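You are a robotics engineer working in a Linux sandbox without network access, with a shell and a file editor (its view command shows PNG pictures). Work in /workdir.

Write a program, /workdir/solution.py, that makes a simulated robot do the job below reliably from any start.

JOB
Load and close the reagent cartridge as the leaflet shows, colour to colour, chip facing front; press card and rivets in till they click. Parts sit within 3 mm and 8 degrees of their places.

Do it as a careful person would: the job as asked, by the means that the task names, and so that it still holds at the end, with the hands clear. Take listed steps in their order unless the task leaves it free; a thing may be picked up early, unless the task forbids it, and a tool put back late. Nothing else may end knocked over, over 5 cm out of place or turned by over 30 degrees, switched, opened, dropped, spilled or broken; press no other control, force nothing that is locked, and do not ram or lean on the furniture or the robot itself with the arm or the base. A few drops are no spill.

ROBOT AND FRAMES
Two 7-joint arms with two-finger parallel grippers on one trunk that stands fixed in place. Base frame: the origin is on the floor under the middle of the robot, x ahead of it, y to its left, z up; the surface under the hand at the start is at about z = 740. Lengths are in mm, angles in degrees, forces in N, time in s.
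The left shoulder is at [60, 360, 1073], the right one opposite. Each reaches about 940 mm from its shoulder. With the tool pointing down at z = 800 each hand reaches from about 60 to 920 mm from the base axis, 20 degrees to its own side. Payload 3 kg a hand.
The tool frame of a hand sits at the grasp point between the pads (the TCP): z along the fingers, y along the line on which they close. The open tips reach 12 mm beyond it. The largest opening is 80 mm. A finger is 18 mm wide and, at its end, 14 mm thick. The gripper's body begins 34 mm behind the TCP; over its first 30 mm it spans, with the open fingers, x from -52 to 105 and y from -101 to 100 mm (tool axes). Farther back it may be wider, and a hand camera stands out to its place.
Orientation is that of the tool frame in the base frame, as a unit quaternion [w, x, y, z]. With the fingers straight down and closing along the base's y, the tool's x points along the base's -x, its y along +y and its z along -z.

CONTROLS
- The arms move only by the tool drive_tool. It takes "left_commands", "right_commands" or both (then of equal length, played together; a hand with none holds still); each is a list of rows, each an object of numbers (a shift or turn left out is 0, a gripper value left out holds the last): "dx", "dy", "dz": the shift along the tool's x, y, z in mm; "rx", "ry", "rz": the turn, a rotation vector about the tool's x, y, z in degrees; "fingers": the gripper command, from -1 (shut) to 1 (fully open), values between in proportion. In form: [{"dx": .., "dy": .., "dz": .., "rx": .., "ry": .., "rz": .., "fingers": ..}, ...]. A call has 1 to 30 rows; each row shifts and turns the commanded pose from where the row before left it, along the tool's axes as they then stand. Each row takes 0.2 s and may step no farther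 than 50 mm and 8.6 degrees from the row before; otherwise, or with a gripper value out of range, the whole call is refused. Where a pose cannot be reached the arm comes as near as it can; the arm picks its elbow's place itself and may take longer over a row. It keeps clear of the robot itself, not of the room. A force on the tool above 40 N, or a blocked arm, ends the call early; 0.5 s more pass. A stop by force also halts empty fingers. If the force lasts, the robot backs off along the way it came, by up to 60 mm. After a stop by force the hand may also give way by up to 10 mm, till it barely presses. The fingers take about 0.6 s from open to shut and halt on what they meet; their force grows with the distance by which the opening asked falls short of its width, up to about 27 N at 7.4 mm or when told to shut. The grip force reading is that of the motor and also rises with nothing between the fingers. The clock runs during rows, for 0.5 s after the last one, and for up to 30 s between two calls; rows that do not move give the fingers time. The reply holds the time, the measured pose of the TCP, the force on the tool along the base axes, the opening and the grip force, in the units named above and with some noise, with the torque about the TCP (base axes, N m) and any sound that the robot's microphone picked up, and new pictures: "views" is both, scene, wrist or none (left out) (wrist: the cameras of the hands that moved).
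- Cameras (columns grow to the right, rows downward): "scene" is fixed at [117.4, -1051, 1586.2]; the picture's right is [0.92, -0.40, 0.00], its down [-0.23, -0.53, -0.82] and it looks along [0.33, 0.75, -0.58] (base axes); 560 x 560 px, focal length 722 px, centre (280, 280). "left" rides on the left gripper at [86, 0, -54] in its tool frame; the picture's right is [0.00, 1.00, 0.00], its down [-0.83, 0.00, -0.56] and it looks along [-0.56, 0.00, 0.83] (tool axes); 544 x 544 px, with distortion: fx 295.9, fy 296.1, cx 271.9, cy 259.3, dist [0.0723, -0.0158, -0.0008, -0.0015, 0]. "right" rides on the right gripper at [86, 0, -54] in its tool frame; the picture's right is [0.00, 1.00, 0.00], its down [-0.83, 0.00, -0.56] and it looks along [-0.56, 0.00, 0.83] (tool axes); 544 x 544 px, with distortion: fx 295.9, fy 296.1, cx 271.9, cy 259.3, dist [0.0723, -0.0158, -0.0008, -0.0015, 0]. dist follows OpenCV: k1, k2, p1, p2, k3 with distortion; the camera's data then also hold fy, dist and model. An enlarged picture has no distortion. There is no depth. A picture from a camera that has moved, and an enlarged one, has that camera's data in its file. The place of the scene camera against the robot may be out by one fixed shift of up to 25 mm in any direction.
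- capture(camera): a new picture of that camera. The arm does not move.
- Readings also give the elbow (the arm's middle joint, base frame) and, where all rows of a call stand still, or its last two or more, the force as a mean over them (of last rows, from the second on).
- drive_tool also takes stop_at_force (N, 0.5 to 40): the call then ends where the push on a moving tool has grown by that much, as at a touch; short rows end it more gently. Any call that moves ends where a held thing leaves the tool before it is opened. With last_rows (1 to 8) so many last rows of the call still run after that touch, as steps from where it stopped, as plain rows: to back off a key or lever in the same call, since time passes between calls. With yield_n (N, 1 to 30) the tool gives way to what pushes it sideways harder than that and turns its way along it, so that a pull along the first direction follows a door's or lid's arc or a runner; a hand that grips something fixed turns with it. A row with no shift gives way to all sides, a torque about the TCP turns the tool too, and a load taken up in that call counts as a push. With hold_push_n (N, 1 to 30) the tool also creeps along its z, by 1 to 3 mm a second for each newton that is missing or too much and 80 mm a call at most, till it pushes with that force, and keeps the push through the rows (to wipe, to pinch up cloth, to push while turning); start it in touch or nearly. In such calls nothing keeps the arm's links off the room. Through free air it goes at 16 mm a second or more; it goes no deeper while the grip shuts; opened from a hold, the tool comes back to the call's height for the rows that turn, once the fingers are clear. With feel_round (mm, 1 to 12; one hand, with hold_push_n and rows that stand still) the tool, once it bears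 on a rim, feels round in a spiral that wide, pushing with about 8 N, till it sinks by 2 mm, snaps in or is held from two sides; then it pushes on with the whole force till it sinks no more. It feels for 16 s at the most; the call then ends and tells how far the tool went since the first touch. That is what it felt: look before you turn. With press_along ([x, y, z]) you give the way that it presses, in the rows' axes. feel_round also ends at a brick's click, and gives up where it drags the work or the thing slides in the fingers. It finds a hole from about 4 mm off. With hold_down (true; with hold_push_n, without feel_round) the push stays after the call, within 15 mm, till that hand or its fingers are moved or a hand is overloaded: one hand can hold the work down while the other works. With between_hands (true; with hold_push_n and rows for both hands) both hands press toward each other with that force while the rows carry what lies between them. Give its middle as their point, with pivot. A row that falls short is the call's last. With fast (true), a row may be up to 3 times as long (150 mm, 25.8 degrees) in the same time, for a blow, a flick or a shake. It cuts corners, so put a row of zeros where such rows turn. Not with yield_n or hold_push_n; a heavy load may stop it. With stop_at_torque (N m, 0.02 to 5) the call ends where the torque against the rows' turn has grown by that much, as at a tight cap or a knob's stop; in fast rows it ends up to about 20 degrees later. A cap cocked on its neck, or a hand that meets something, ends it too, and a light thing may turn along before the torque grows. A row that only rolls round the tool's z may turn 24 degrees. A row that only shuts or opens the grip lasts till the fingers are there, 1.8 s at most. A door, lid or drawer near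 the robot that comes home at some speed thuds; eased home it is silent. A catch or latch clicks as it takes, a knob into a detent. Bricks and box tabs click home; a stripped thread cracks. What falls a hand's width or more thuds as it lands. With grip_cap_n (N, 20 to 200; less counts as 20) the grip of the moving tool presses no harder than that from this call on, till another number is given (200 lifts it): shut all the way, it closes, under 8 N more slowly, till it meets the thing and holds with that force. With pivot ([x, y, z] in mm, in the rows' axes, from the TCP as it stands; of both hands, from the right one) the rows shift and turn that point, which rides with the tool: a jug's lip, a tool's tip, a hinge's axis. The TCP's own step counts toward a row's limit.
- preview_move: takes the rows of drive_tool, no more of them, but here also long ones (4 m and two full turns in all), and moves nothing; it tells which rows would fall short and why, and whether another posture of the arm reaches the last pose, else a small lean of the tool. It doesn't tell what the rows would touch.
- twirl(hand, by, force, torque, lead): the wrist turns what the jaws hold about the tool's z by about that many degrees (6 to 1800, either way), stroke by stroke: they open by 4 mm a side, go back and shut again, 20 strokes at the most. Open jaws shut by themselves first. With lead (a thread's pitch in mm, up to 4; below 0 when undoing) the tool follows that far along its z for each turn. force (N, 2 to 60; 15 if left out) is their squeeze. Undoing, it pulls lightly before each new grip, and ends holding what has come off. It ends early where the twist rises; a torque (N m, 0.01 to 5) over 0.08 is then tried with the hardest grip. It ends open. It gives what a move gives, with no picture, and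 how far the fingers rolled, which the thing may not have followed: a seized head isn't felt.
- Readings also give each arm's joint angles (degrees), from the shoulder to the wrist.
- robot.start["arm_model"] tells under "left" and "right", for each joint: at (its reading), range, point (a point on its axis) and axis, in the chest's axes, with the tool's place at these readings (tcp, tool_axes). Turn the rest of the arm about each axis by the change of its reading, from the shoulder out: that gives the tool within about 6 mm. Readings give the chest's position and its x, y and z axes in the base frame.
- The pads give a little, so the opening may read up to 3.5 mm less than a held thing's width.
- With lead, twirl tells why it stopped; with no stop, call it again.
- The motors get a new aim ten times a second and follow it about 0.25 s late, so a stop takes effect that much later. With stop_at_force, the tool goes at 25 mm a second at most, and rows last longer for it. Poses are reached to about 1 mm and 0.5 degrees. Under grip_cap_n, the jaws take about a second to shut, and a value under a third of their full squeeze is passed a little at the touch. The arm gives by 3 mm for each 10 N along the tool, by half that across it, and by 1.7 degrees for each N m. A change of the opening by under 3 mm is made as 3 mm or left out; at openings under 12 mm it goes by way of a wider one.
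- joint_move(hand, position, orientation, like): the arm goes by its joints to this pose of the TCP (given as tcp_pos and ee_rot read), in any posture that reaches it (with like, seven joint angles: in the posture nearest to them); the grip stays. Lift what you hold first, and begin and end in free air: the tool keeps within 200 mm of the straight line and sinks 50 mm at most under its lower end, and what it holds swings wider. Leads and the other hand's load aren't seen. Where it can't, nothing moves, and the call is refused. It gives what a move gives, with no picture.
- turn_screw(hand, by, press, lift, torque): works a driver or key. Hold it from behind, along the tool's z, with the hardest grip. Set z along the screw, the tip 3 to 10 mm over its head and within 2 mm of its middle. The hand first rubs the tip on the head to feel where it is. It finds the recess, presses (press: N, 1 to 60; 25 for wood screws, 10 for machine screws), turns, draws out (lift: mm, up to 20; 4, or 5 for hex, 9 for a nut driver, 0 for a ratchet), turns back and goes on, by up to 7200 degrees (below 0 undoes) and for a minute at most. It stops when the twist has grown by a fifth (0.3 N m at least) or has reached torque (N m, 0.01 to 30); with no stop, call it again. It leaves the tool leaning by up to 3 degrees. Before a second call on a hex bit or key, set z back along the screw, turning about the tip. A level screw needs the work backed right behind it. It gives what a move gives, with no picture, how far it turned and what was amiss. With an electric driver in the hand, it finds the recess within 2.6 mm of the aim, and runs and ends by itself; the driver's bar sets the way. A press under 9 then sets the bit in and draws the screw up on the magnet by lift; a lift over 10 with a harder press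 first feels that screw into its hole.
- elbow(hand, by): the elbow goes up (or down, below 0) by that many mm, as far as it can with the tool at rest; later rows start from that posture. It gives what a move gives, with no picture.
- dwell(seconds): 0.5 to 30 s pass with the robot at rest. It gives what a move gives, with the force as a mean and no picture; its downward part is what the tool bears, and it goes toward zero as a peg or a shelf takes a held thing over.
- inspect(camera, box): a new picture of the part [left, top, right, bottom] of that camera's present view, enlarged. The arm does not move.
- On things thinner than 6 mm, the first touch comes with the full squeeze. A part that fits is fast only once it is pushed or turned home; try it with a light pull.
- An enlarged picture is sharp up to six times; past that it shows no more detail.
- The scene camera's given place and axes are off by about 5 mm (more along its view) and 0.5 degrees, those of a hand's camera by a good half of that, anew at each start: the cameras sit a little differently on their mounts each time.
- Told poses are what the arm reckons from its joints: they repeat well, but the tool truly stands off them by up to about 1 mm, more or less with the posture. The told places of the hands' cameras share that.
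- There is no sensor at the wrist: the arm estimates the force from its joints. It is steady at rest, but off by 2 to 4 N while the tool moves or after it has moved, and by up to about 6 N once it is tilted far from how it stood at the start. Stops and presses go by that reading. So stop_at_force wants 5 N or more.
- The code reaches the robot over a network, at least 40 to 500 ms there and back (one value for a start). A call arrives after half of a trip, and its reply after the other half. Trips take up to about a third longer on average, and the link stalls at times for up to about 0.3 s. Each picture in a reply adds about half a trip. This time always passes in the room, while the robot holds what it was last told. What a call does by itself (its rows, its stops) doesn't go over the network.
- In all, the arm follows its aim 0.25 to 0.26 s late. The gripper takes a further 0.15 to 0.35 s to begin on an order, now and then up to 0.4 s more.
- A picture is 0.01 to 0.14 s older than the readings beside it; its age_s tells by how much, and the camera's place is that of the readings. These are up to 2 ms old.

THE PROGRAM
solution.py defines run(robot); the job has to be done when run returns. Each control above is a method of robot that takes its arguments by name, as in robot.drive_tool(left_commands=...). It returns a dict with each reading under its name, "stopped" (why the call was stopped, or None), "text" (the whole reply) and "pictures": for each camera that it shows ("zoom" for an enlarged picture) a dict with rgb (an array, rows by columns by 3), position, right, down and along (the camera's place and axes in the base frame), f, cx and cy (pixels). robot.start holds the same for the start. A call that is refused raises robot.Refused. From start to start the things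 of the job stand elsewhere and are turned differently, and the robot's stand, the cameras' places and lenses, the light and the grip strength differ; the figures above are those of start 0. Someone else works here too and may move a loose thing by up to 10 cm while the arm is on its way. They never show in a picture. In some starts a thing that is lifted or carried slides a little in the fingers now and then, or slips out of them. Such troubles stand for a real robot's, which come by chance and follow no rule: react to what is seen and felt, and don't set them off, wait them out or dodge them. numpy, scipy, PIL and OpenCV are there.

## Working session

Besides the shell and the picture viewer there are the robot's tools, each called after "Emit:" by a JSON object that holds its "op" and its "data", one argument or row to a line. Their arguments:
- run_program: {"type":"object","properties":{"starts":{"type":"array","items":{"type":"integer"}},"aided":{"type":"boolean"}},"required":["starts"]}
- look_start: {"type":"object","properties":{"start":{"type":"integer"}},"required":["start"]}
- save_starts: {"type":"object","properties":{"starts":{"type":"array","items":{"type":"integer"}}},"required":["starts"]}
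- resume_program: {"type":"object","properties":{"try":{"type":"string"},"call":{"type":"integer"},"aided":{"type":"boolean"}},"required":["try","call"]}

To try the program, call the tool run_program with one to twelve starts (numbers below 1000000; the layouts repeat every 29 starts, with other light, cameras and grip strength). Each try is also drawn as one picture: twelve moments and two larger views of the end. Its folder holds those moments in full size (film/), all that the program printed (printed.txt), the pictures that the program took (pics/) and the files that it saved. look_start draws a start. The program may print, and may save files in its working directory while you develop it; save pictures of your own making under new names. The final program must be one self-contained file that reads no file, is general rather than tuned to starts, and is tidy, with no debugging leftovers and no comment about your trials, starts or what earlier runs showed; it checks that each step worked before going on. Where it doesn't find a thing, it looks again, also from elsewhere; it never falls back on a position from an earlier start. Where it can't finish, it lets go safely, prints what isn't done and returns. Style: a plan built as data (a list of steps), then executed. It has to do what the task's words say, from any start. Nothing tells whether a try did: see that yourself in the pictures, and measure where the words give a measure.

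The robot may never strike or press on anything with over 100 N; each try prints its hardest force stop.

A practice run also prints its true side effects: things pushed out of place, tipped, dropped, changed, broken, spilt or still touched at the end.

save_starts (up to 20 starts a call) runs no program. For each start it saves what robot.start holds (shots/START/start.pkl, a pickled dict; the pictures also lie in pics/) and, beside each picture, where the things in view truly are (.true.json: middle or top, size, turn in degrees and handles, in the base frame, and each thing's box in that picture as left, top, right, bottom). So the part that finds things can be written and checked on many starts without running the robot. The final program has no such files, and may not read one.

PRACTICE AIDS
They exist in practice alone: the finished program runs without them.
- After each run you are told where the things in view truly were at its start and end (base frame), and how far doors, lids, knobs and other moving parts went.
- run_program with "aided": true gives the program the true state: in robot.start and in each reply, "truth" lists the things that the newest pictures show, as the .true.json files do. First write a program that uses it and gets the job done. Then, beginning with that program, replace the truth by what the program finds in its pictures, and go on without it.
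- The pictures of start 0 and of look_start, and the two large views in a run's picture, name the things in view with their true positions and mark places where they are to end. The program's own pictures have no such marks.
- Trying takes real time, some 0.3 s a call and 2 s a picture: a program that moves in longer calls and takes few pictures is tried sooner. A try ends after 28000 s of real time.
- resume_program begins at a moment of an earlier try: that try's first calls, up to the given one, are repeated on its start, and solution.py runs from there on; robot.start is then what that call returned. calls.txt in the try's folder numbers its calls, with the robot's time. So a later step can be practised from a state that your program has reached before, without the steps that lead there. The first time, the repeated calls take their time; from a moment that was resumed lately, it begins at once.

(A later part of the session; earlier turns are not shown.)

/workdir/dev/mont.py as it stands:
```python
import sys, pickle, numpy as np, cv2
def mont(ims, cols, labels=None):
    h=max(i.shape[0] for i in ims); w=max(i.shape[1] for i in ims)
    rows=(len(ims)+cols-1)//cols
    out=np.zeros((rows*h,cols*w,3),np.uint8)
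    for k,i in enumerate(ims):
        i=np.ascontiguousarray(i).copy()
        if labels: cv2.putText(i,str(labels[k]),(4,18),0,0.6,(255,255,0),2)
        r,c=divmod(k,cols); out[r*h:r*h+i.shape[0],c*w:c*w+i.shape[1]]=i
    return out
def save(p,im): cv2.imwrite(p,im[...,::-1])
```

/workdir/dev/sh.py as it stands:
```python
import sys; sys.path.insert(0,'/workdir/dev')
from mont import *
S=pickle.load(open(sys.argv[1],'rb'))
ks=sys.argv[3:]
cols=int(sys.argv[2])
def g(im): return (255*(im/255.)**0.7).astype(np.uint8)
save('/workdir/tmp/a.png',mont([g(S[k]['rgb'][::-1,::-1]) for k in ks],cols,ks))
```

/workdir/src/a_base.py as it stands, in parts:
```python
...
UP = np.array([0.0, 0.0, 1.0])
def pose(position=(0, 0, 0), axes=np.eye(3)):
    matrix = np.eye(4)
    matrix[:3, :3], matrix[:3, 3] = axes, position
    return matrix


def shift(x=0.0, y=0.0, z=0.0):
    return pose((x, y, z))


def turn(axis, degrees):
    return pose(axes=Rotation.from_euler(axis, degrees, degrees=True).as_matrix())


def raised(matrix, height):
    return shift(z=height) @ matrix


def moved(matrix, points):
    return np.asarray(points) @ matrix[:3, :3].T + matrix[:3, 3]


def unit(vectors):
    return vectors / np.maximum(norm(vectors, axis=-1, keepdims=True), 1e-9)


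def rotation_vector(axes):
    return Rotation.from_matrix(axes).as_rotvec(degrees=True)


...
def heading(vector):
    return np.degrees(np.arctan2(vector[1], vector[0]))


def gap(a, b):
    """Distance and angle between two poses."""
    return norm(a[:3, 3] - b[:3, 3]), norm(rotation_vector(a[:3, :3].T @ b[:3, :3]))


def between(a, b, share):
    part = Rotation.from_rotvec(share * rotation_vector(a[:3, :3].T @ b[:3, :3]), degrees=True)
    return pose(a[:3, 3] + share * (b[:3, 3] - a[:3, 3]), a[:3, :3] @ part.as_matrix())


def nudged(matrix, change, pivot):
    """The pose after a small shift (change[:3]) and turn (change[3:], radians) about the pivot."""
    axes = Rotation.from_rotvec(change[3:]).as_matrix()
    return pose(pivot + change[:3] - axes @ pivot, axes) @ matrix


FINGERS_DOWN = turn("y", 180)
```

```bash
cd /workdir && cut -c1-200 runs/011_start0/printed.txt | sed -n 1,24p; python dev/sh.py runs/011_start0/shots.pkl 5 hover down held neara held2 nearb in open over after
```

```text
    J [11.3, 0.8, -9.8, 153.6, 0.9, 25.5, -109.2] [147.0, 357.0, 1387.9]
down 7.8 uvw [-434.2 -183.1   41.3] err [-0.3  0.  -0.7] 0.32 F [-0.3 -0.5  0.2] w 72.2 0.0  
shut 9.7 uvw [-434.1 -182.9   41.6] err [ 0.  -0.1 -0.1] 0.20 F [-1.4 -0.6 -0.2] w 55.9 27.2  
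near 13.2 uvw [-93.4  13.4  87.6] err [-0.5 -0.7 -1.4] 0.24 F [ 0.7  0.1 -1.5] w 55.9 27.2  
in 15.9 uvw [-93.   13.9  54.5] err [-0.  -1.   4.5] 0.27 F [ 0.4 -0.5 -0.1] w 55.9 27.1 stopped in row 8 ( 
    J [36.7, 4.4, -22.2, 146.8, 4.0, 28.9, 11.4] [159.1, 324.8, 1382.0]
[[ -0.34  -0.     0.94 -20.33]
 [  0.     1.     0.    -0.  ]
 [ -0.94   0.    -0.34  14.32]
 [  0.     0.     0.     1.  ]]
hover 22.5 uvw [-356.  -185.7   87.3] err [-0.3 -0.   0.3] 0.35 F [ 0.1 -0.3  0. ] w 23.3 0.1  
    J [62.1, 15.0, -50.6, 159.5, -22.5, -7.7, 48.0] [178.0, 272.9, 1364.9]
down 27.1 uvw [-356.4 -185.3   14.9] err [0.1 0.5 7.9] 0.35 F [-0.6  0.3  0.5] w 23.3 0.0 stopped in row 6 ( 
shut 28.9 uvw [-356.4 -185.3   14.9] err [0. 0. 0.] 0.00 F [-0.5 -0.1 -0.1] w 15.5 27.5  
lift 31.2 uvw [-355.8 -186.3  136.5] err [-0.9 -0.2 -0.5] 0.15 F [ 0.2  0.5 -0.6] w 15.5 27.0  
tool z [ 0.08 -0.94 -0.34] x [ 0.03 -0.34  0.94]
tilted 36.9 uvw [-127.8  -40.1  146.1] err [-0.2  0.3  1.1] 0.17 F [-1.2  1.1  3.9] w 15.5 26.7  
    J [29.3, 34.3, -16.4, 111.2, 99.7, 69.3, 39.0] [284.0, 261.1, 1290.1]
near 38.5 uvw [-128.   -40.3   94.2] err [-0.4  0.5  1.2] 0.17 F [-1.4 -0.6  3.9] w 15.5 26.4  
off 0 0 goal 82.0 42.8 uvw [-127.4  -39.9   84.7] err [ 0.1 -0.   2.7] 0.37 F [-2.8 -0.3  9. ] w 15.5 26.9  
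off 1.2 0 goal 82.0 47.6 uvw [-126.1  -39.6   81.9] err [ 0.4 -0.2 -0.1] 0.17 F [-1.  -1.7  3.5] w 15.5 26.9  
off 0 1.2 goal 82.0 52.2 uvw [-127.4  -38.9   81.7] err [-0.1 -0.2 -0.3] 0.15 F [-1.5 -1.5  4.6] w 15.5 27.2  
off -2.2 0 goal 82.0 57.1 uvw [-129.8  -40.5   84.4] err [-0.6  0.1  2.4] 0.28 F [-1.2  0.2  5. ] w 15.5 27.0 stopped in row 5 ( 
   feel 63.0 uvw [-130.7  -44.6   76.9] err [-4.1  0.5 -7.5] 0.83 F [0.  0.1 4.9] w 15.5 27.0 stopped in row 2 ( {'the left too': '[-4.2, 0.3, -7.4]'}
```

View /workdir/tmp/a.png

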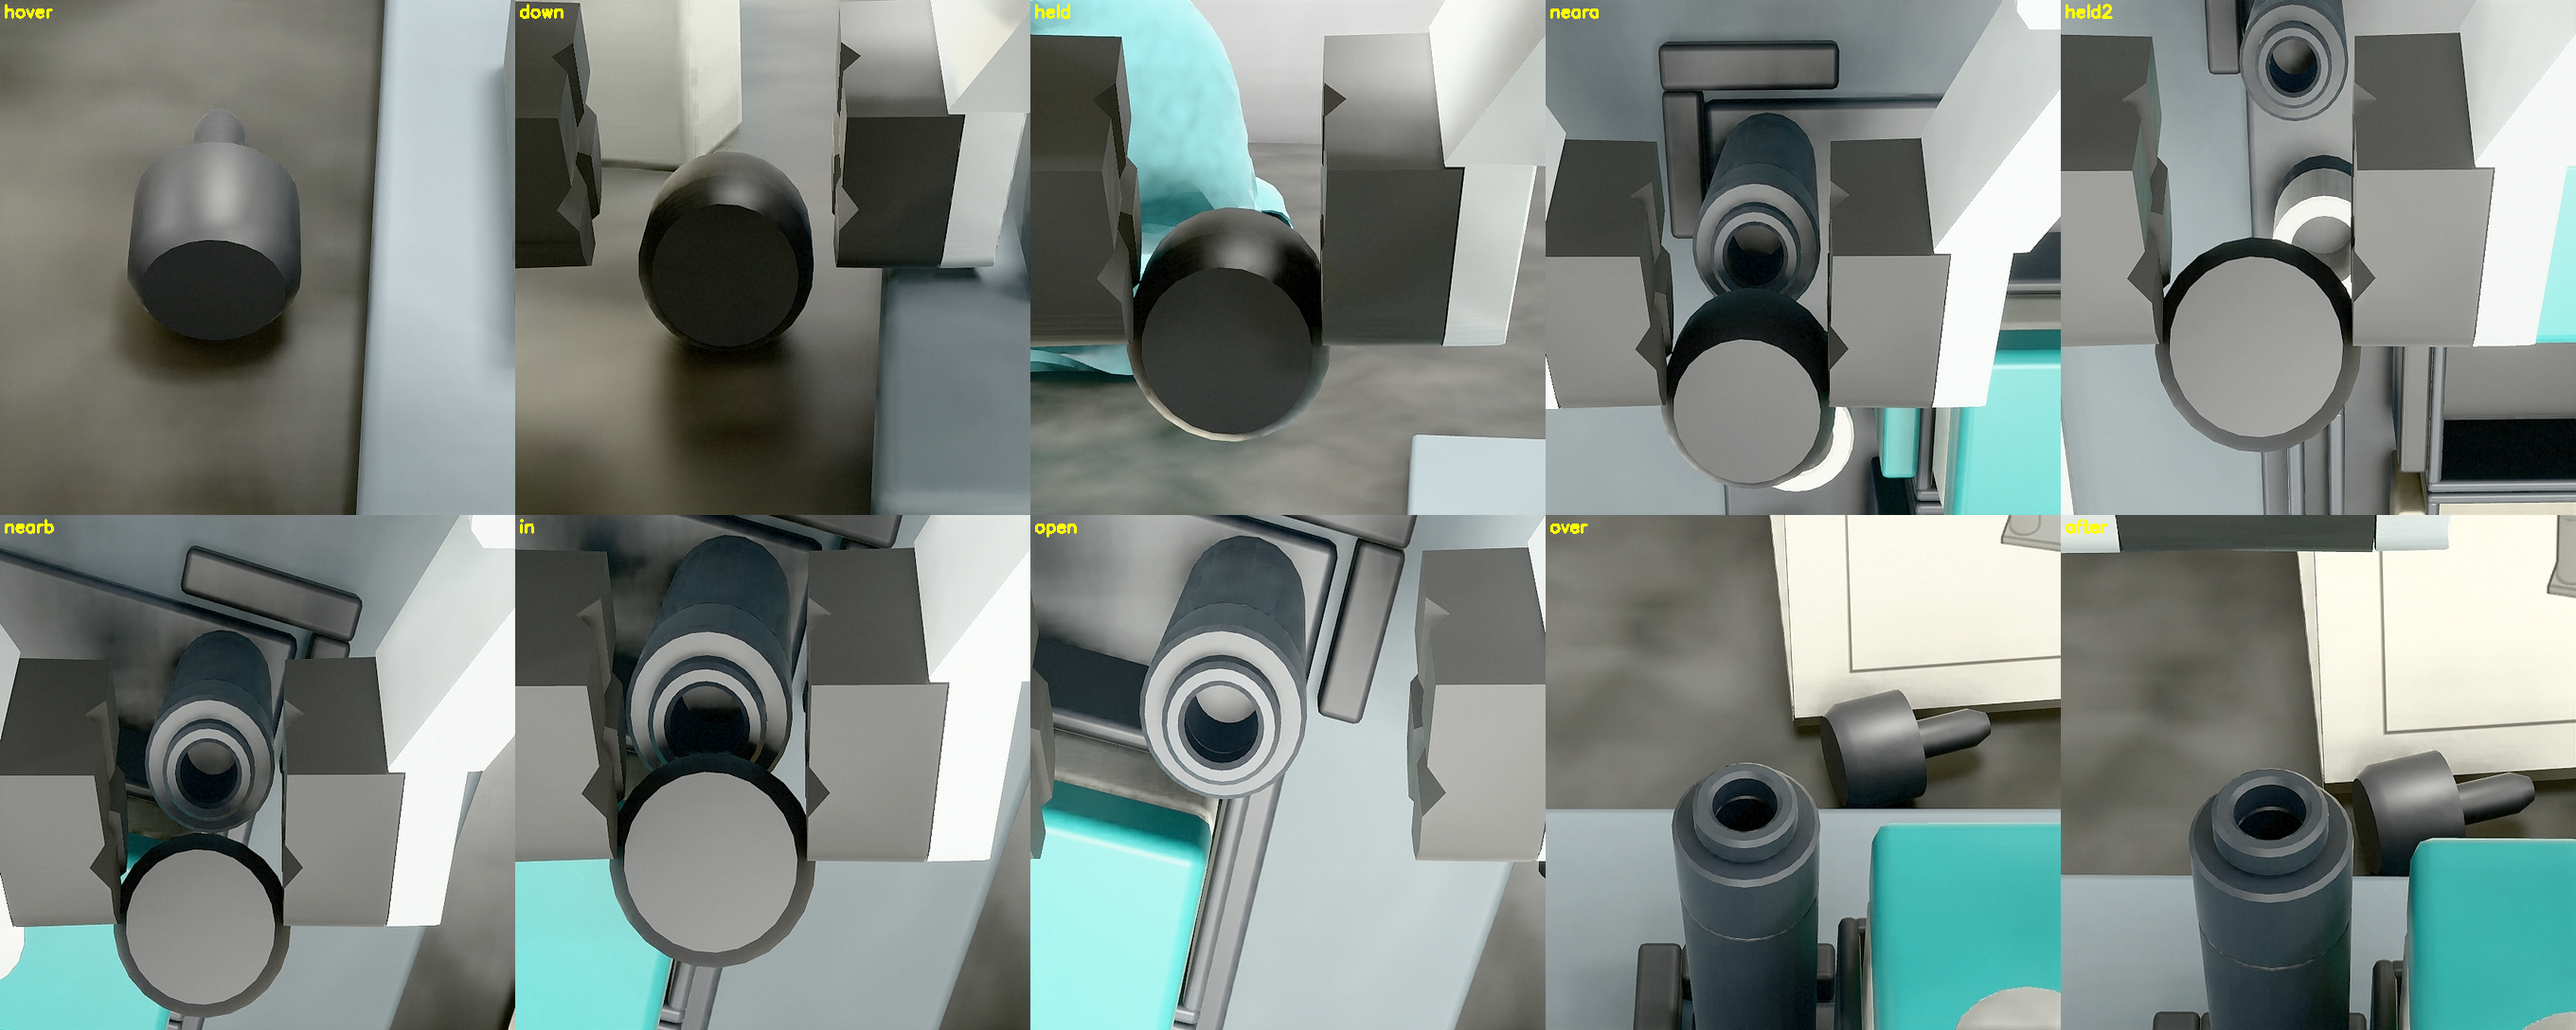

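```bash
cd /workdir
cat > src/b_shapes.py <<'EOF'


# ---------------------------------------------------------------- shapes

def circle(count):
    turns = np.linspace(0, 2 * np.pi, count, endpoint=False)
    return np.c_[np.cos(turns), np.sin(turns), np.zeros(count)]


FACINGS = np.r_[circle(16), [UP, -UP]]


class Solid:
    """A convex body, given by its corners."""

    def __init__(self, corners, paint=None, axes=np.eye(3)):
        self.corners, self.paint, self.axes = corners, paint, axes
        self.low, self.high = corners.min(0), corners.max(0)
        self.centre = (self.low + self.high) / 2
        self.radius = norm(self.high - self.centre)

    def at(self, matrix):
        return Solid(moved(matrix, self.corners), self.paint, matrix[:3, :3] @ self.axes)

    def bounds(self, normals):
        return normals, (self.corners @ normals.T).max(0)

    @cached_property
    def faces(self):
        return self.bounds(FACINGS @ self.axes.T)

    @cached_property
    def roof(self):
        """The faces that bound the body and all the space under it."""
        normals = np.r_[FACINGS @ self.axes.T, [UP]]
        normals = np.r_[normals[normals[:, 2] > 0.01], normals * [1, 1, 0]]
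        normals = unit(normals[norm(normals, axis=1) > 0.1])
        return self.bounds(np.unique(normals.round(3), axis=0))

    def clearance(self, points):
        """How far points stay from the body when they come straight from above."""
        normals, offsets = self.roof
        return (points @ normals.T - offsets).max(-1)

    def hides(self, points, eye, shrink=0.3):
        """Whether the body lies between each point and the eye."""
        normals, offsets = self.faces
        outside = points @ normals.T - offsets + shrink
        rate = (eye - points) @ normals.T
        cut = -outside / np.where(abs(rate) < 1e-9, 1e-9, rate)
        enter = np.where(rate <= -1e-9, cut, 0).max(1)
        return enter < np.where(rate > -1e-9, cut, 1).min(1)

    def silhouette(self, eye, spacing):
        """Points of the outline seen from the eye, and the outward normals there."""
        rays = self.corners - eye
        ahead = unit(self.centre - eye)
        side = unit(np.cross(ahead, [0.8, 0.6, 0.01]))
        flat = rays @ np.c_[side, np.cross(ahead, side)] / np.maximum(rays @ ahead, 1)[:, None]
        ring = rays[cv2.convexHull(flat.astype("f4"), returnPoints=False)[:, 0]]
        onward = np.roll(ring, -1, axis=0)
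        lengths = np.linalg.norm(np.cross(onward - ring, unit(ring)), axis=1) + 1e-6
        ends = np.cumsum(lengths)
        places = np.arange(spacing / 2, ends[-1], spacing)
        edge = np.searchsorted(ends, places)
        share = ((ends[edge] - places) / lengths[edge])[:, None]
        points = eye + share * ring[edge] + (1 - share) * onward[edge]
        return points, unit(np.cross(onward, ring))[edge]

    def skin(self, spacing):
        """Points spread over the surface."""
        local = self.corners @ self.axes
        lines = [np.linspace(a, b, int(np.ceil((b - a) / spacing)) + 1) for a, b in zip(local.min(0), local.max(0))]
        points = np.array(list(itertools.product(*lines))) @ self.axes.T
        normals, offsets = self.faces
        for _ in range(2):
            excess = points @ normals.T - offsets
            points = points - np.maximum(excess.max(1), 0)[:, None] * normals[excess.argmax(1)]
        return points[(points @ normals.T - offsets).max(1) > -0.3 * spacing]


def block(x, y, z, paint=None, rounding=0.0):
    signs = np.array(list(itertools.product((-1, 1), repeat=3)))
    core = np.array(list(itertools.product(x, y, z)), float) - rounding * signs
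    bulges = unit(np.array(list(itertools.product((0, 1, 2), repeat=3)))[1:]) if rounding else np.zeros((1, 3))
    return Solid((core[:, None] + rounding * signs[:, None] * bulges).reshape(-1, 3), paint)


def turned(profile, paint=None, x=0.0, y=0.0):
    """A body of revolution about an upright axis; the profile lists (radius, height)."""
    return Solid(np.concatenate([radius * circle(32) + [x, y, z] for radius, z in profile]), paint)


@dataclass
class Mark:
    """A line on a face. It shows where its face looks at the eye and its wall does not."""
    points: np.ndarray
    tangents: np.ndarray
    face: np.ndarray
    walls: np.ndarray = None


def ring(x, y, z, radius, hole=False):
    spokes = circle(int(np.clip(4 * radius, 16, 40)))
    return Mark(radius * spokes + [x, y, z], np.cross(UP, spokes), UP, -spokes if hole else None)


def stroke(start, end, face, count=8):
    points = np.linspace(start, end, 2 * count + 1)[1::2]
    return Mark(points, np.tile(unit(points[-1] - points[0]), (count, 1)), np.array(face, float))


def hidden(points, eye, solids):
    """Whether any of the solids lies between each point and the eye."""
    covered = np.zeros(len(points), bool)
    if len(points) and solids:
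        middle = points.mean(0)
        sight = unit(eye - middle)
        offsets = np.array([solid.centre for solid in solids]) - middle
        aside = norm(offsets - np.maximum(offsets @ sight, 0)[:, None] * sight, axis=1)
        spread = norm(points - middle, axis=1).max()
        for solid, distance in zip(solids, aside):
            if distance < solid.radius + spread:
                covered |= solid.hides(points, eye)
    return covered


@dataclass(eq=False)
class Shape:
    """Solids and marks that move together. Solids without paint only hide things and stand in the way."""
    solids: list
    marks: list = field(default_factory=list)
    spacing: float = 2.0

    def at(self, matrix):
        return [solid.at(matrix) for solid in self.solids]

    @cached_property
    def corners(self):
        return np.concatenate([solid.corners for solid in self.solids])

    @cached_property
    def centre(self):
        return (self.corners.min(0) + self.corners.max(0)) / 2

    @cached_property
    def radius(self):
        return norm(self.corners - self.centre, axis=1).max()

    @cached_property
    def skin(self):
        return np.concatenate([solid.skin(max(3, self.radius / 12)) for solid in self.solids])

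    def outline(self, matrix, eye, spacing=None):
        """The edges seen from the eye: points, their normals across the line of sight, and the solid of each."""
        eye = moved(inv(matrix), eye)
        pieces = []
        for index, solid in enumerate(self.solids):
            if solid.paint:
                points, normals = solid.silhouette(eye, spacing or self.spacing)
                seen = ~hidden(points, eye, self.solids[:index] + self.solids[index + 1:])
                pieces.append(np.c_[points, normals, np.full(len(points), index)][seen])
        lines = [np.zeros((0, 7))]
        for mark in self.marks:
            sight = unit(eye - mark.points)
            seen = sight @ mark.face > 0.25
            if mark.walls is not None:
                seen &= (sight * mark.walls).sum(1) < 0
            lines.append(np.c_[mark.points, unit(np.cross(mark.tangents, sight)), np.full(len(sight), -1)][seen])
        lines = np.concatenate(lines)
        lines = lines[~hidden(lines[:, :3] + 0.5 * unit(eye - lines[:, :3]), eye, self.solids)]
        edges = np.concatenate(pieces + [lines[::int(np.ceil((spacing or self.spacing) / self.spacing))]])
        return moved(matrix, edges[:, :3]), edges[:, 3:6] @ matrix[:3, :3].T, edges[:, 6].astype(int)
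EOF
cat > src/c_models.py <<'EOF'


# ---------------------------------------------------------------- what there is
# Bench axes: from the middle of the cartridge's underside to the right, to the back and up.

TABLE_HEIGHT = 740.0
MAT_THICKNESS = 8.0
WELL_TOP = 35.2
POST_TOP = 64.3
WELLS = {colour: (12 + 28 * column, row)
         for row, colours in ((27, "red orange yellow green"), (-27, "blue purple pink brown"))
         for column, colour in enumerate(colours.split())}
BAYS = {"teal": (-94, 14), "black": (-60, 14), "cream": (-26, 14)}
SOCKET = (-88, -36)
SLOT = (-42, -38)
POSTS = {"front left": (-121, -40), "back left": (-121, 40), "front right": (121, -28), "back right": (121, 28)}
VIAL_HOLES = [(182 + 42 * column, row) for row in (-96, -54) for column in range(4)]
RIVET_HOLES = [(-185 - 40 * column, -170) for column in range(4)]
TUBE_STAND = (-180, -95)
CARD_STAND = (-265, -95)
RING_COLOURS = {"red": (215, 75, 70), "orange": (230, 140, 80), "yellow": (225, 200, 80), "green": (80, 190, 110),
                "blue": (80, 135, 215), "purple": (155, 110, 210), "pink": (230, 140, 180), "brown": (160, 110, 70)}

CARTRIDGE = Shape(
    [block((-130, 130), (-50, 50), (0, 4)),
     block((-4, 112), (-47, 47), (0, 35)),
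     block((-111, -9), (-22, 45), (0, 35)),
     block((-60, -24), (-43, -33), (0, 32.5)),
     turned([(9, 0), (9, 35)], None, *SOCKET),
     *[turned([(7.5, 0), (7.5, 60)], None, *post) for post in POSTS.values()],
     *[turned([(5.2, 60), (5.2, POST_TOP)], None, *post) for post in POSTS.values()]],
    [*[ring(*well, WELL_TOP, 13) for well in WELLS.values()],
     *[ring(*post, POST_TOP, 3.25) for post in POSTS.values()],
     ring(*SOCKET, 35, 5.8, hole=True)])

TABLE = block((-900, 900), (-265, 450), (-40, -MAT_THICKNESS))
MAT = block((-340, 340), (-224, 80), (-MAT_THICKNESS, 0))
FIXTURES = Shape(
    [block((160, 330), (-118, -32), (0, 20)),
     block((-326, -164), (-191, -149), (0, 16.2)),
     block((-194, -166), (-109, -81), (0, 16)),
     block((-284, -246), (-101, -89), (0, 10)),
     *[block((u - 16, u + 16), (v - 16, v + 16), (0, 8)) for u in (-121, 121) for v in (-41, 41)],
     block((-620, -400), (130, 330), (-8, 40))],
    [*[ring(*hole, 20, 8.3, hole=True) for hole in VIAL_HOLES],
     *[ring(*hole, 16.2, 3.25, hole=True) for hole in RIVET_HOLES]])

LEAFLET = Shape([block((-211.5, 211.5), (0, 3), (0, 303), "light").at(turn("x", -30))], spacing=8)

VIAL = Shape([turned([(6, 0), (8, 3), (8, 41)], "light"), turned([(9, 41), (9, 54), (8, 55)], "vivid")],
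             [ring(0, 0, 55, 4.5)])
TANK = Shape([block((-14, 14), (-28, 28), (0, 43), "light", 1.5), block((-14, 14), (-28, 28), (43, 55), "any", 1.5)],
             [ring(0, 0, 55, 8)], spacing=3)
TUBE = Shape([turned([(3.5, 0), (5.5, 3), (5.5, 34)], "any"), turned([(6.5, 34), (6.5, 44), (5.5, 45)], "light")],
             [ring(0, 0, 45, 3.3)], spacing=1.5)
CARD = Shape([block((-15, 15), (-2, 2), (0, 36), "vivid", 0.8)],
             [*[stroke((x, -2.3, 23), (x, -2.3, 31), (0, -1, 0), 4) for x in (-5, 5)],
              *[stroke((-5, -2.3, z), (5, -2.3, z), (0, -1, 0), 4) for z in (23, 31)]])
RIVET = Shape([turned([(1.8, 0), (3, 3), (3, 13)], "dark"), turned([(8.5, 13), (8.5, 23), (7, 25)], "dark")],
              [ring(0, 0, 25, 7)], spacing=1.2)
COVER = Shape([block((-130, 130), (-50, 50), (0, 4), "light"), block((-7.5, 44.5), (-7, 7), (4, 24))],
              [*[ring(*well, 4, 6.5, hole=True) for well in WELLS.values()],
               *[ring(*bay, 4, 11, hole=True) for bay in BAYS.values()],
               *[ring(*post, 4, 5.8, hole=True) for post in POSTS.values()],
               ring(*SOCKET, 4, 5, hole=True)], spacing=6)

# The hand, in tool axes. A finger is given from its pad's face outward.
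FINGER = [block((-9, 9), (0, 14), (-6, 12)), block((-9, 9), (8, 18), (-12, -6)),
          block((-10, 10), (8, 22), (-18, -12)), block((-11, 11), (4, 25), (-34, -18))]
PALM = [block((-18, 18), (-101, 101), (-50, -34)), block((-26, 26), (-101, 101), (-110, -50)),
        block((-52, -26), (-16, 16), (-82, -45)), block((26, 87), (-13, 13), (-100, -70)),
        block((-12, 14), (-13, 13), (-30, 0)).at(shift(85, 0, -57) @ turn("y", -34)),
        turned([(46, -295), (46, -110)]), block((-30, 30), (-100, 100), (-165, -110))]
PAD_EDGES = [stroke((9, 9, -5), (9, 9, 10), (1, 0, 0)), stroke((9, 2, -6), (9, 8, -6), (1, 0, 0), 6),
             stroke((9, 2, 11.5), (9, 8, 11.5), (1, 0, 0), 6), stroke((-7, 9, -6), (7, 9, -6), (0, 0, -1)),
             stroke((-9, 2, -6), (-9, 8, -6), (0, 0, -1), 6)]


def finger_poses(opening):
    return [np.diag([1.0, side, 1, 1]) @ shift(y=opening / 2) for side in (1, -1)]


def fingers(tool, opening):
    return [solid.at(tool @ matrix) for matrix in finger_poses(opening) for solid in FINGER]
EOF
cat > src/d_arm.py <<'EOF'


# ---------------------------------------------------------------- arms

ROW_KEYS = ("dx", "dy", "dz", "rx", "ry", "rz", "fingers")


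def tool_heading(tool):
    """The hand's turn about the upright, 0 with the camera toward the robot."""
    return np.degrees(np.arctan2(-tool[..., 0, 1], tool[..., 1, 1]))


class Arm:
    """One arm with its gripper and camera."""

    def __init__(self, robot, name):
        self.robot, self.name = robot, name
        start, model = robot.start, robot.start["arm_model"][name]
        chest = pose(start["chest position"], np.transpose(start["chest axes"]))
        self.joint_points = moved(chest, model["point"])
        self.joint_axes = unit(np.array(model["axis"]) @ chest[:3, :3].T)
        self.zero_joints, self.limits = np.array(model["at"]), np.array(model["range"]).T
        self.zero_tool = chest @ pose(model["tcp"], Rotation.from_matrix(np.transpose(model["tool_axes"])).as_matrix())
        self.shoulder = self.joint_points[0]
        self.read(start)
        self.aim, self.opening = self.pose, 80.0
        self.mount = inv(pose(self.pose[:3, 3], self.zero_tool[:3, :3])) @ camera_pose(start["pictures"][name])
        self.lens = start["pictures"][name]
        self.correction = np.eye(4)
        self.parked = False

    def read(self, reply):
        w, x, y, z = reply[f"{self.name}_ee_rot"]
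        self.pose = pose(reply[f"{self.name}_tcp_pos"], Rotation.from_quat([x, y, z, w]).as_matrix())
        self.width = reply[f"{self.name}_grip_width"]
        self.joints = np.array(reply[f"{self.name}_joint angles"])
        self.stopped, self.heard = reply.get("stopped"), reply.get("heard") or ""

    def kinematics(self, joints):
        """For rows of joint angles: the tool's poses, and a point and the direction of each joint's axis."""
        axes, origin = np.tile(np.eye(3), (len(joints), 1, 1)), 0
        points, directions = [], []
        for point, axis, turns in zip(self.joint_points, self.joint_axes, np.radians(joints - self.zero_joints).T):
            points.append(origin + axes @ point)
            directions.append(axes @ axis)
            cross, turns = np.cross(np.eye(3), axis), turns[:, None, None]
            axes = axes @ (np.eye(3) + np.sin(turns) * cross + (1 - np.cos(turns)) * (cross @ cross))
            origin = points[-1] - axes @ point
        links = np.tile(np.eye(4), (len(joints), 1, 1))
        links[:, :3, :3], links[:, :3, 3] = axes, origin
        return links @ self.zero_tool, np.stack(points, 1), np.stack(directions, 1)

    def bearing(self, tools):
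        """The direction of the tool as seen from the shoulder."""
        return heading((tools[..., :3, 3] - self.shoulder).T)

    def roll(self, tools):
        """The last joint's angle if the tool pointed down."""
        middle = self.limits[:, 6].mean()
        roll = np.sign(self.joint_axes[6, 2]) * (tool_heading(tools) - self.bearing(tools))
        return (roll - middle + 180) % 360 - 180 + middle

    def postures(self, tools):
        """For each pose: the joint angles, how awkward they are (inf: out of reach), and points of the forearm."""
        joints = np.tile([0.0, 25, 0, 110, 0, 45, 0], (len(tools), 1))
        joints[:, 0] = self.bearing(tools) * np.sign(self.joint_axes[0, 2])
        joints[:, 6] = roll = self.roll(tools)
        low, high = self.limits
        for _ in range(22):
            reached, points, directions = self.kinematics(joints)
            shifts = (tools[:, :3, 3] - reached[:, :3, 3]) / 300
            turns = np.cross(reached[:, :3, :3], tools[:, :3, :3], axis=1).sum(2) / 2
            error = np.c_[shifts, turns]
            size = norm(error, axis=1)
            error *= np.minimum(1, 0.3 / (size + 1e-9))[:, None]
            columns = np.concatenate([np.cross(directions, reached[:, None, :3, 3] - points) / 300, directions], 2)
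            ease = np.radians(np.maximum(low + 25 - joints, 0) - np.maximum(joints - high + 25, 0)) * 0.3
            ease[:, 2] -= 0.04 * np.radians(joints[:, 2])
            wanted = error - np.einsum("nji,nj->ni", columns, ease)
            gram = columns.transpose(0, 2, 1) @ columns + 2e-3 * np.eye(6)
            joints = joints + np.degrees(ease + (columns @ np.linalg.solve(gram, wanted[..., None]))[..., 0])
            joints = np.clip(joints, low, high)
        room = np.minimum(joints - low, high - joints)
        room[:, 3] = np.minimum(room[:, 3] + 5, joints[:, 3] - 28)
        room = np.c_[room, np.minimum(roll - low[6], high[6] - roll) + 5]
        awkward = (np.maximum(1 - room / 35, 0) ** 2).sum(1) * 3 + (joints[:, 2] / 70) ** 2
        awkward[(size > 0.01) | (room.min(1) < 6)] = np.inf
        shares = np.linspace(0, 1, 6)[None, :, None]
        return joints, awkward, points[:, 4:5] * (1 - shares) + points[:, 3:4] * shares

    def call(self, rows, **options):
        """Play rows. The robot's own aim drifts from the one kept here, so that is drawn toward the reading."""
        heard = ""
        for first in range(0, len(rows), 30):
            self.read(self.robot.drive_tool(**{f"{self.name}_commands": rows[first:first + 30]}, **options))
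            heard += str(self.heard)
            if self.stopped:
                break
        distance, turned_by = gap(self.aim, self.pose)
        astray = self.stopped or distance > 1.5 or turned_by > 1
        self.aim, self.heard = between(self.aim, self.pose, 1 if astray else 0.4), heard
        self.parked = False

    def drive(self, *targets, step=40.0, **options):
        """Go along straight lines through the poses; None is a short pause."""
        rows = []
        for target in targets:
            start, target = self.aim, self.aim if target is None else target
            distance, turned_by = gap(start, target)
            count = int(max(distance / step, turned_by / 8.4)) + 1
            for index in range(count):
                onward = between(start, target, (index + 1) / count)
                change, self.aim = inv(self.aim) @ onward, onward
                numbers = [*change[:3, 3], *rotation_vector(change[:3, :3]), self.opening / 40 - 1]
                rows.append(dict(zip(ROW_KEYS, map(float, numbers))))
        self.call(rows, **options)

    def feel(self, target, force=8.0, step=4.0):
        """Go slowly to the pose, or till something is touched; tells how far short the tool stayed."""
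        self.drive(target, step=step, stop_at_force=force)
        return gap(self.pose, target)[0]

    def press(self, force, rows=6, **options):
        """Push straight down, whichever way the tool leans."""
        along = (self.pose[:3, :3].T @ -UP).tolist()
        self.call([{}] * rows, hold_push_n=float(force), press_along=along, **options)
        self.aim = self.pose

    def rise(self, height):
        """Go straight up to that height. The first step is long: after a push the robot's aim lies deep."""
        for _ in range(3):
            if height - self.pose[2, 3] > 3:
                self.drive(raised(self.aim, height - self.aim[2, 3]), step=49)

    def set_opening(self, opening):
        self.opening = float(np.clip(opening, 0, 80))
        self.call([{"fingers": self.opening / 40 - 1}])

    def jump(self, target, joints):
        """Change over to another posture by the joints."""
        x, y, z, w = Rotation.from_matrix(target[:3, :3]).as_quat().tolist()
        self.read(self.robot.joint_move(hand=self.name, position=target[:3, 3].tolist(),
                                        orientation=[w, x, y, z], like=joints.tolist()))
        self.aim = self.pose

    def picture(self, target=None, radius=None):
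        """A picture of the ball of that radius about the target, or of all that the camera sees."""
        size = self.lens["rgb"].shape[0]
        half, middle = size / 2, np.full(2, size / 2)
        if target is not None:
            point = moved(inv(self.pose @ self.mount @ self.correction), target)
            flat = point[:2] / point[2]
            half = np.clip(self.lens["f"] * radius * norm(point) / point[2] ** 2, size / 12, size / 2)
            middle = flat * (1 + self.lens["dist"][0] * (flat @ flat)) * self.lens["f"] + [self.lens["cx"], self.lens["cy"]]
        side = 2 * int(half)
        left, top = np.clip(middle - side / 2, 0, size - side).astype(int).tolist()
        reply = self.robot.inspect(camera=self.name, box=[left, top, left + side, top + side])
        return Picture(reply["pictures"]["zoom"], self)
EOF
cat > src/e_vision.py <<'EOF'


# ---------------------------------------------------------------- pictures

def camera_pose(data):
    axes = np.transpose([data["right"], data["down"], data["along"]])
    return pose(data["position"], Rotation.from_matrix(axes).as_matrix())


def sample(image, pixels):
    pixels = pixels.astype("f4")
    return cv2.remap(image, pixels[..., 0], pixels[..., 1], cv2.INTER_LINEAR, borderMode=cv2.BORDER_REPLICATE)


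class Picture:
    """A picture without distortion, and where it was taken from."""

    def __init__(self, data, arm=None):
        self.arm, self.told, self.rgb = arm, camera_pose(data), data["rgb"]
        self.f, self.middle = data["f"], np.array([data["cx"], data["cy"]])
        if np.any(data.get("dist", 0)):
            lens = np.array([[self.f, 0, data["cx"]], [0, data["fy"], data["cy"]], [0, 0, 1]])
            self.rgb = cv2.undistort(self.rgb, lens, np.array(data["dist"]))
        self.size = np.array(self.rgb.shape[1::-1])
        self.tool = self.told @ inv(arm.mount) if arm else None
        self.opening = arm.width if arm else None
        self.fingers = fingers(self.tool, arm.width) if arm else []

    @property
    def camera(self):
        return self.told @ self.arm.correction if self.arm else self.told

    @property
    def eye(self):
        return self.camera[:3, 3]

    def project(self, points):
        """Pixels of points, and how many pixels a millimetre covers there."""
        local = (points - self.eye) @ self.camera[:3, :3]
        scale = self.f / np.maximum(local[..., 2], 1e-3)
        return local[..., :2] * scale[..., None] + self.middle, scale

    def shows(self, points, border=3):
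        pixels = self.project(points)[0]
        return ((pixels > border) & (pixels < self.size - 1 - border)).all(-1)

    @cached_property
    def tones(self):
        """The picture with its dark parts spread out."""
        return cv2.GaussianBlur(np.sqrt(self.rgb.astype("f4") + 12) * 16, (0, 0), 0.8)

    @cached_property
    def grain(self):
        """The change of tone from pixel to pixel where there is no edge."""
        tones = self.tones[::3]
        return 0.25 + float(np.median(norm(tones[:, 2:] - tones[:, :-2], axis=2))) / 2

    def find_edges(self, points, normals, reach):
        """How far each edge lies from its point along the normal (mm), and how clear it is (0 to 1).

        The outline is first shifted as a whole, so that a point does not settle on a neighbouring edge.
        """
        pixels, scales = self.project(points)
        scale = float(np.median(scales))
        across = normals @ self.camera[:3, :2]
        stretch = norm(across, axis=1) / scales
        across = unit(across)
        stride = max(0.5, scale / 12)
        count = int(np.ceil(max(reach * scale, 2) / stride))
        steps = np.arange(-count - 3, count + 4)
        lines = pixels[:, None] + stride * steps[:, None] * across[:, None]
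        along = across[:, None, ::-1] * [1, -1] * max(1, 0.35 * scale)
        before, middle, after = (sample(self.tones, lines + side * along) for side in (-1, 0, 1))
        profile = (before + middle + after) / 3
        slope = norm(profile[:, 4:] - profile[:, :-4], axis=2) / (4 * stride)
        slant = norm(after - before, axis=2)[:, 2:-2] / (2 * max(1, 0.35 * scale))
        peaks = (slope[:, 1:-1] >= slope[:, 2:]) & (slope[:, 1:-1] > slope[:, :-2])
        sharp = np.maximum(slope - 0.7 * slant - np.percentile(slope, 10, axis=1)[:, None] * (count > 8), 0)[:, 1:-1]
        clear = sharp ** 2 / (sharp ** 2 + (1.5 * self.grain) ** 2)
        merit = peaks * clear * (1 + 0.15 * np.log1p(sharp / self.grain))

        rows = np.arange(len(points))
        blurred = cv2.GaussianBlur(merit.astype("f4"), (0, 1), max(1.0, count / 6), borderType=cv2.BORDER_CONSTANT)
        grid = np.linspace(-count, count, 15)
        shifts = np.array([(x, y) for x in grid for y in grid if x * x + y * y <= count ** 2])
        places = np.rint(across @ shifts.T).astype(int).clip(-count, count)
        votes = blurred[rows[:, None], places + count].sum(0) * (1 - 0.2 * (shifts ** 2).sum(1) / count ** 2)
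        window = np.exp(-0.5 * ((steps[3:-3] - places[:, [votes.argmax()]]) / max(2.0, count / 3)) ** 2)
        best = (merit * window).argmax(1)
        left, top, right = (slope[rows, best + side] for side in (0, 1, 2))
        fine = np.clip(0.5 * (left - right) / np.minimum(left - 2 * top + right, -1e-6), -0.5, 0.5)
        return (best - count + fine) * stride * stretch, (peaks * clear)[rows, best]

    def outline(self, shape, matrix, others):
        """The part of a shape's outline that this picture can show."""
        points, normals, owners = shape.outline(matrix, self.eye)
        seen = self.shows(points)
        seen[seen] = ~hidden(points[seen], self.eye, others + self.fingers)
        return points[seen], normals[seen], owners[seen]


def robust_solve(rows, offsets, weights, tolerances, information, pull):
    """Least squares with a prior, in which stray edges count little."""
    change = np.zeros(rows.shape[1])
    for slack in (6, 3, 1.5, 1, 1):
        misfit = (rows @ change - offsets) / (slack * tolerances)
        weight = weights / (1 + misfit ** 2) ** 2 / (2 * tolerances) ** 2
        change = np.linalg.solve(rows.T @ (weight[:, None] * rows) + information, rows.T @ (weight * offsets) + pull)
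    return change


def pose_change(start, end, pivot):
    """The small shift and turn that take the start to the end, about a point that rides with them."""
    turned_by = np.radians(rotation_vector(end[:3, :3] @ start[:3, :3].T))
    return np.r_[moved(end, pivot) - moved(start, pivot), turned_by]


def spread(shifts, turns, axes=np.eye(3)):
    """The information matrix of a pose that is known to so many mm along and degrees about the axes."""
    both = np.kron(np.eye(2), axes)
    return both @ np.diag(np.r_[shifts, np.radians(turns)] ** -2.0) @ both.T


@dataclass
class Fit:
    """A fitted pose; for each picture, the share of the outline that it can show and the share of that found."""
    pose: np.ndarray
    shown: np.ndarray
    found: np.ndarray

    @property
    def quality(self):
        return float(self.found @ self.shown / (self.shown.sum() + 0.1))


def fit(shape, guess, pictures, prior, others=(), reaches=(4, 2, 1, 0.6), slack=0.4, pivot=None, anchor=None):
    """Lay a shape on the edges of the pictures. Each picture may be out of place by about slack."""
    pivot = shape.centre if pivot is None else pivot
    anchor = guess if anchor is None else anchor
    current, drifts = guess, np.zeros((len(pictures), 3))
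    information = np.eye(6 + drifts.size) / slack ** 2
    information[:6, :6] = prior
    shown, found = np.zeros((2, len(pictures)))
    for reach in reaches:
        centre, pieces = moved(current, pivot), []
        shown[:] = found[:] = 0
        for index, picture in enumerate(pictures):
            points, normals, _ = picture.outline(shape, shift(*drifts[index]) @ current, list(others))
            if len(points) < 6:
                continue
            offsets, clear = picture.find_edges(points, normals, reach)
            rows = np.zeros((len(points), len(information)))
            rows[:, :3] = rows[:, 6 + 3 * index:9 + 3 * index] = normals
            rows[:, 3:6] = np.cross(points - centre, normals)
            tolerance = np.hypot(0.2 + reach / 8, 0.4 / picture.project(centre)[1])
            pieces.append((rows, offsets, clear, np.full(len(points), tolerance), np.full(len(points), index)))
        if not pieces:
            break
        rows, offsets, clear, tolerances, source = map(np.concatenate, zip(*pieces))
        pull = -information @ np.r_[pose_change(anchor, current, pivot), drifts.ravel()]
        change = robust_solve(rows, offsets, clear, tolerances, information, pull)
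        current, drifts = nudged(current, change[:6], centre), drifts + change[6:].reshape(-1, 3)
        agreement = clear * np.exp(-0.5 * ((rows @ change - offsets) / tolerances) ** 2)
        shown = np.bincount(source, minlength=len(pictures)).astype(float)
        found = np.bincount(source, agreement, len(pictures)) / np.maximum(shown, 1)
    whole = [max(len(shape.outline(current, picture.eye)[0]), 1) for picture in pictures]
    return Fit(current, shown / whole, found)
EOF
cat > dev/lib.py <<'EOF'
"exec the src files into this namespace, with offline helpers"
import sys,glob,pickle,time,os,json
sys.path.insert(0,'/workdir/dev')
from mont import mont,save
for _f in sorted(glob.glob('/workdir/src/*.py')): exec(compile(open(_f).read(),_f,'exec'))
np.set_printoptions(precision=2,suppress=True,linewidth=170)
class FakeRobot:
    class Refused(Exception): pass
    def __init__(s,start): s.start=start
def start_of(n): return FakeRobot(pickle.load(open(f'/workdir/shots/{n}/start.pkl','rb')))
def show(pic,items=(),k=1,gamma=.7,flip=True):
    im=(255*(pic.rgb/255.)**gamma).astype('u1')
    if k!=1: im=cv2.resize(im,None,fx=k,fy=k,interpolation=cv2.INTER_CUBIC)
    for it in items:
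        pts,col=it if isinstance(it,tuple) else (it,(255,0,0))
        for q in (pic.project(pts)[0]+.5)*k-.5:
            if abs(q).max()<1e4: cv2.circle(im,(int(round(q[0]*16)),int(round(q[1]*16))),16,col,-1,cv2.LINE_AA,4)
    return np.ascontiguousarray(im[::-1,::-1]) if flip else im
EOF
cat > tmp/k.py <<'EOF'
exec(open('dev/lib.py').read())
r=start_of(0); L=Arm(r,'left'); Rr=Arm(r,'right')
print(L.mount, Rr.mount)
FR=shift(697.3,-66.4,748)@turn('z',-84.68)
def ori(p,h,t): return shift(*p)@turn('z',h)@turn('y',t)@FINGERS_DOWN
T=np.array([ori(moved(FR,[-128,-39,145]),95,70),ori(moved(FR,[-128,38,145]),110,70),ori(moved(FR,[-356,-185,87]),11,-20),ori([475,349,870],-110,0),ori(moved(FR,[-121,40,130]),5,0),ori(moved(FR,[96,27,50]),-85,0)])
t=time.time(); q,c,_=L.postures(T); print(q,c,time.time()-t)
T=np.array([ori([700,-66,820],h,t) for t in (0,30,70,-30) for h in range(-180,180,15)]*5)
t=time.time(); q,c,_=Rr.postures(T); print(c[:96].reshape(4,24).round(1),time.time()-t)
print([len(s.skin) for s in (VIAL,TANK,TUBE,CARD,RIVET,COVER)],[len(s.skin(9)) for s in PALM],[len(s.skin(3.5)) for s in FINGER])
S=pickle.load(open('runs/004_start0/shots.pkl','rb')); par=pickle.load(open('tmp/par2.pkl','rb'))
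L.correction=pose([par[f'h{i}'] for i in range(3)],Rotation.from_rotvec([par[f'h{i}'] for i in (3,4,5)],degrees=True).as_matrix().T)
print({k:round(float(v),2) for k,v in par.items() if k[0]!='v'})
P={k:Picture(v,Rr if k[0] in 'IJ' else L) for k,v in S.items()}
ims=[]
def go(shape,T,keys,others=[]):
    pics=[P[k] for k in keys]; t=time.time()
    f=fit(shape,T,pics,spread([5,5,2],[3,3,8]),others); print(keys,moved(inv(FR),f.pose[:3,3]),f.pose[:3,2],f.shown,f.found,round(time.time()-t,3))
    ims.append(show(pics[0],[pics[0].outline(shape,f.pose,others)[0]]))
fx=FIXTURES.at(FR)
go(CARTRIDGE,FR,['AL','BL','CL','AR','BR','CR'])
go(TANK,shift(666,170,748),['Etank','Dtank','Ftank'])
go(TANK,shift(555,316,740)@turn('z',-3),['Dcream','Ecream','Fcream'])
go(TUBE,FR@shift(-180,-95,2),['Dtube','Etube','Ftube'],fx)
go(CARD,FR@shift(-265,-95,0),['Dcard','Ecard','Fcard'],fx)
go(RIVET,shift(491,273,748.5)@turn('z',11)@turn('y',-90)@shift(z=-12.5),['Driv','Eriv','Friv'],fx)
go(VIAL,shift(619,-256,750),['Iblue','Jblue'],fx)
go(VIAL,shift(701,-254,748),['Ibrown','Jbrown'],fx)
go(COVER,shift(556,-79,748)@turn('z',-85),['GL','GR','HL','HR'],fx)
save('tmp/a.png',mont(ims,3))
EOF
python tmp/k.py
```

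```text
[[  0.    -0.83  -0.56  85.39]
 [  1.     0.    -0.    -0.83]
 [  0.    -0.56   0.83 -54.82]
 [  0.     0.     0.     1.  ]] [[  0.    -0.83  -0.56  87.12]
 [  1.     0.    -0.    -1.3 ]
 [  0.    -0.56   0.83 -54.77]
 [  0.     0.     0.     1.  ]]
[[  -9.88   37.11   28.33  110.72   82.58   49.72   38.91]
 [ -16.9    47.18   40.33  100.87   86.1    32.13   39.13]
 [  56.16   15.73  -51.47  154.49  -58.46   -6.96   78.1 ]
 [   1.5     0.85    0.    153.58    0.     25.57 -108.49]
 [  24.4    44.99   -0.     80.08    0.01   54.92   29.4 ]
 [  37.72   65.95   -0.13   53.8     0.14   59.72  -47.4 ]] [ inf  inf 1.01 0.22 0.    inf] 0.009372234344482422
[[0.  0.  0.4 2.  inf inf 2.8 0.7 0.  0.  0.  0.  0.  0.  0.  0.  0.  0.  0.  0.  0.  0.  0.  0. ]
 [0.1 0.  0.4 1.7 inf inf 1.7 0.3 0.  0.  0.  0.6 inf inf inf inf 1.1 0.1 0.  0.  0.  0.  0.1 0.1]
 [inf inf inf inf inf inf 1.8 0.4 0.1 inf inf inf inf inf inf inf inf inf inf 0.6 0.1 0.2 0.4 2.7]
 [inf inf inf inf inf inf inf 2.3 1.2 0.6 0.1 0.1 0.1 0.  0.  0.1 0.1 0.1 0.  0.  0.  0.  0.  0.6]] 0.038872718811035156
[672, 1500, 358, 330, 232, 530] [294, 684, 96, 124, 68, 1408, 744] [170, 74, 90, 216]
{'fx': 697.29, 'fy': -66.38, 'fa': -84.68, 'cx': 555.91, 'cy': -79.52, 'ca': -84.69, 'wu': 11.91, 'wp': 28.01, 'wv': 27.0, 'wz': 35.31, 'wr': 12.98, 'cvr': 6.46, 'tu': -94.04, 'tp': 33.98, 'tv': 13.97, 'ctr': 10.94, 'lu': -88.08, 'lv': -35.98, 'clr': 4.97, 'pu0': -121.02, 'pv0': 39.96, 'pu1': 120.96, 'pv1': 28.0, 'cpr': 5.76, 'h0': -4.82, 'h1': -1.53, 'h2': -3.88, 'h3': -0.05, 'h4': -0.31, 'h5': -0.17, 'wi': 8.49, 'wi2': 9.3, 'sz': 34.64, 'so': 9.01, 'si': 5.81, 'sv': -35.97, 'su': -88.11, 'pz': 64.1, 'pi': 3.22, 'po': 5.0, 'bz': 34.0, 'bu': 15.0, 'bv': 29.0, 'ku': -42.0, 'kv': -37.0, 'kz': 26.0, 'khu': 15.5, 'khv': 2.5}
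['AL', 'BL', 'CL', 'AR', 'BR', 'CR'] [ 0.04  0.06 -0.07] [-0.  0.  1.] [0.32 0.29 0.3  0.89 0.89 0.89] [0.98 0.99 0.98 0.98 0.98 0.98] 0.154
['Etank', 'Dtank', 'Ftank'] [-237.86   -7.67   -0.58] [-0.  0.  1.] [0.81 1.   0.88] [0.94 0.87 0.87] 0.057
['Dcream', 'Ecream', 'Fcream'] [-394.14 -105.9    -8.67] [-0.  0.  1.] [0.82 0.75 0.36] [0.92 0.92 0.91] 0.053
['Dtube', 'Etube', 'Ftube'] [-179.74  -94.21    1.99] [-0.01  0.    1.  ] [0.76 0.76 0.76] [0.84 0.88 0.86] 0.05
['Dcard', 'Ecard', 'Fcard'] [-265.07  -93.98   -0.38] [-0.02 -0.    1.  ] [0.69 0.58 0.71] [0.89 0.94 0.87] 0.045
['Driv', 'Eriv', 'Friv'] [-357.63 -161.59   -0.13] [-0.98 -0.19  0.  ] [1. 1. 1.] [0.93 0.85 0.91] 0.052
['Iblue', 'Jblue'] [183.11 -97.16   1.23] [ 0. -0.  1.] [0.75 0.75] [0.82 0.96] 0.032
['Ibrown', 'Jbrown'] [188.99 -14.9   -1.01] [0.   0.01 1.  ] [0.9  1.01] [0.82 0.93] 0.037
['GL', 'GR', 'HL', 'HR'] [  -0.14 -141.99    0.03] [0. 0. 1.] [0.56 0.56 0.54 0.6 ] [0.98 0.98 0.99 0.99] 0.11
```

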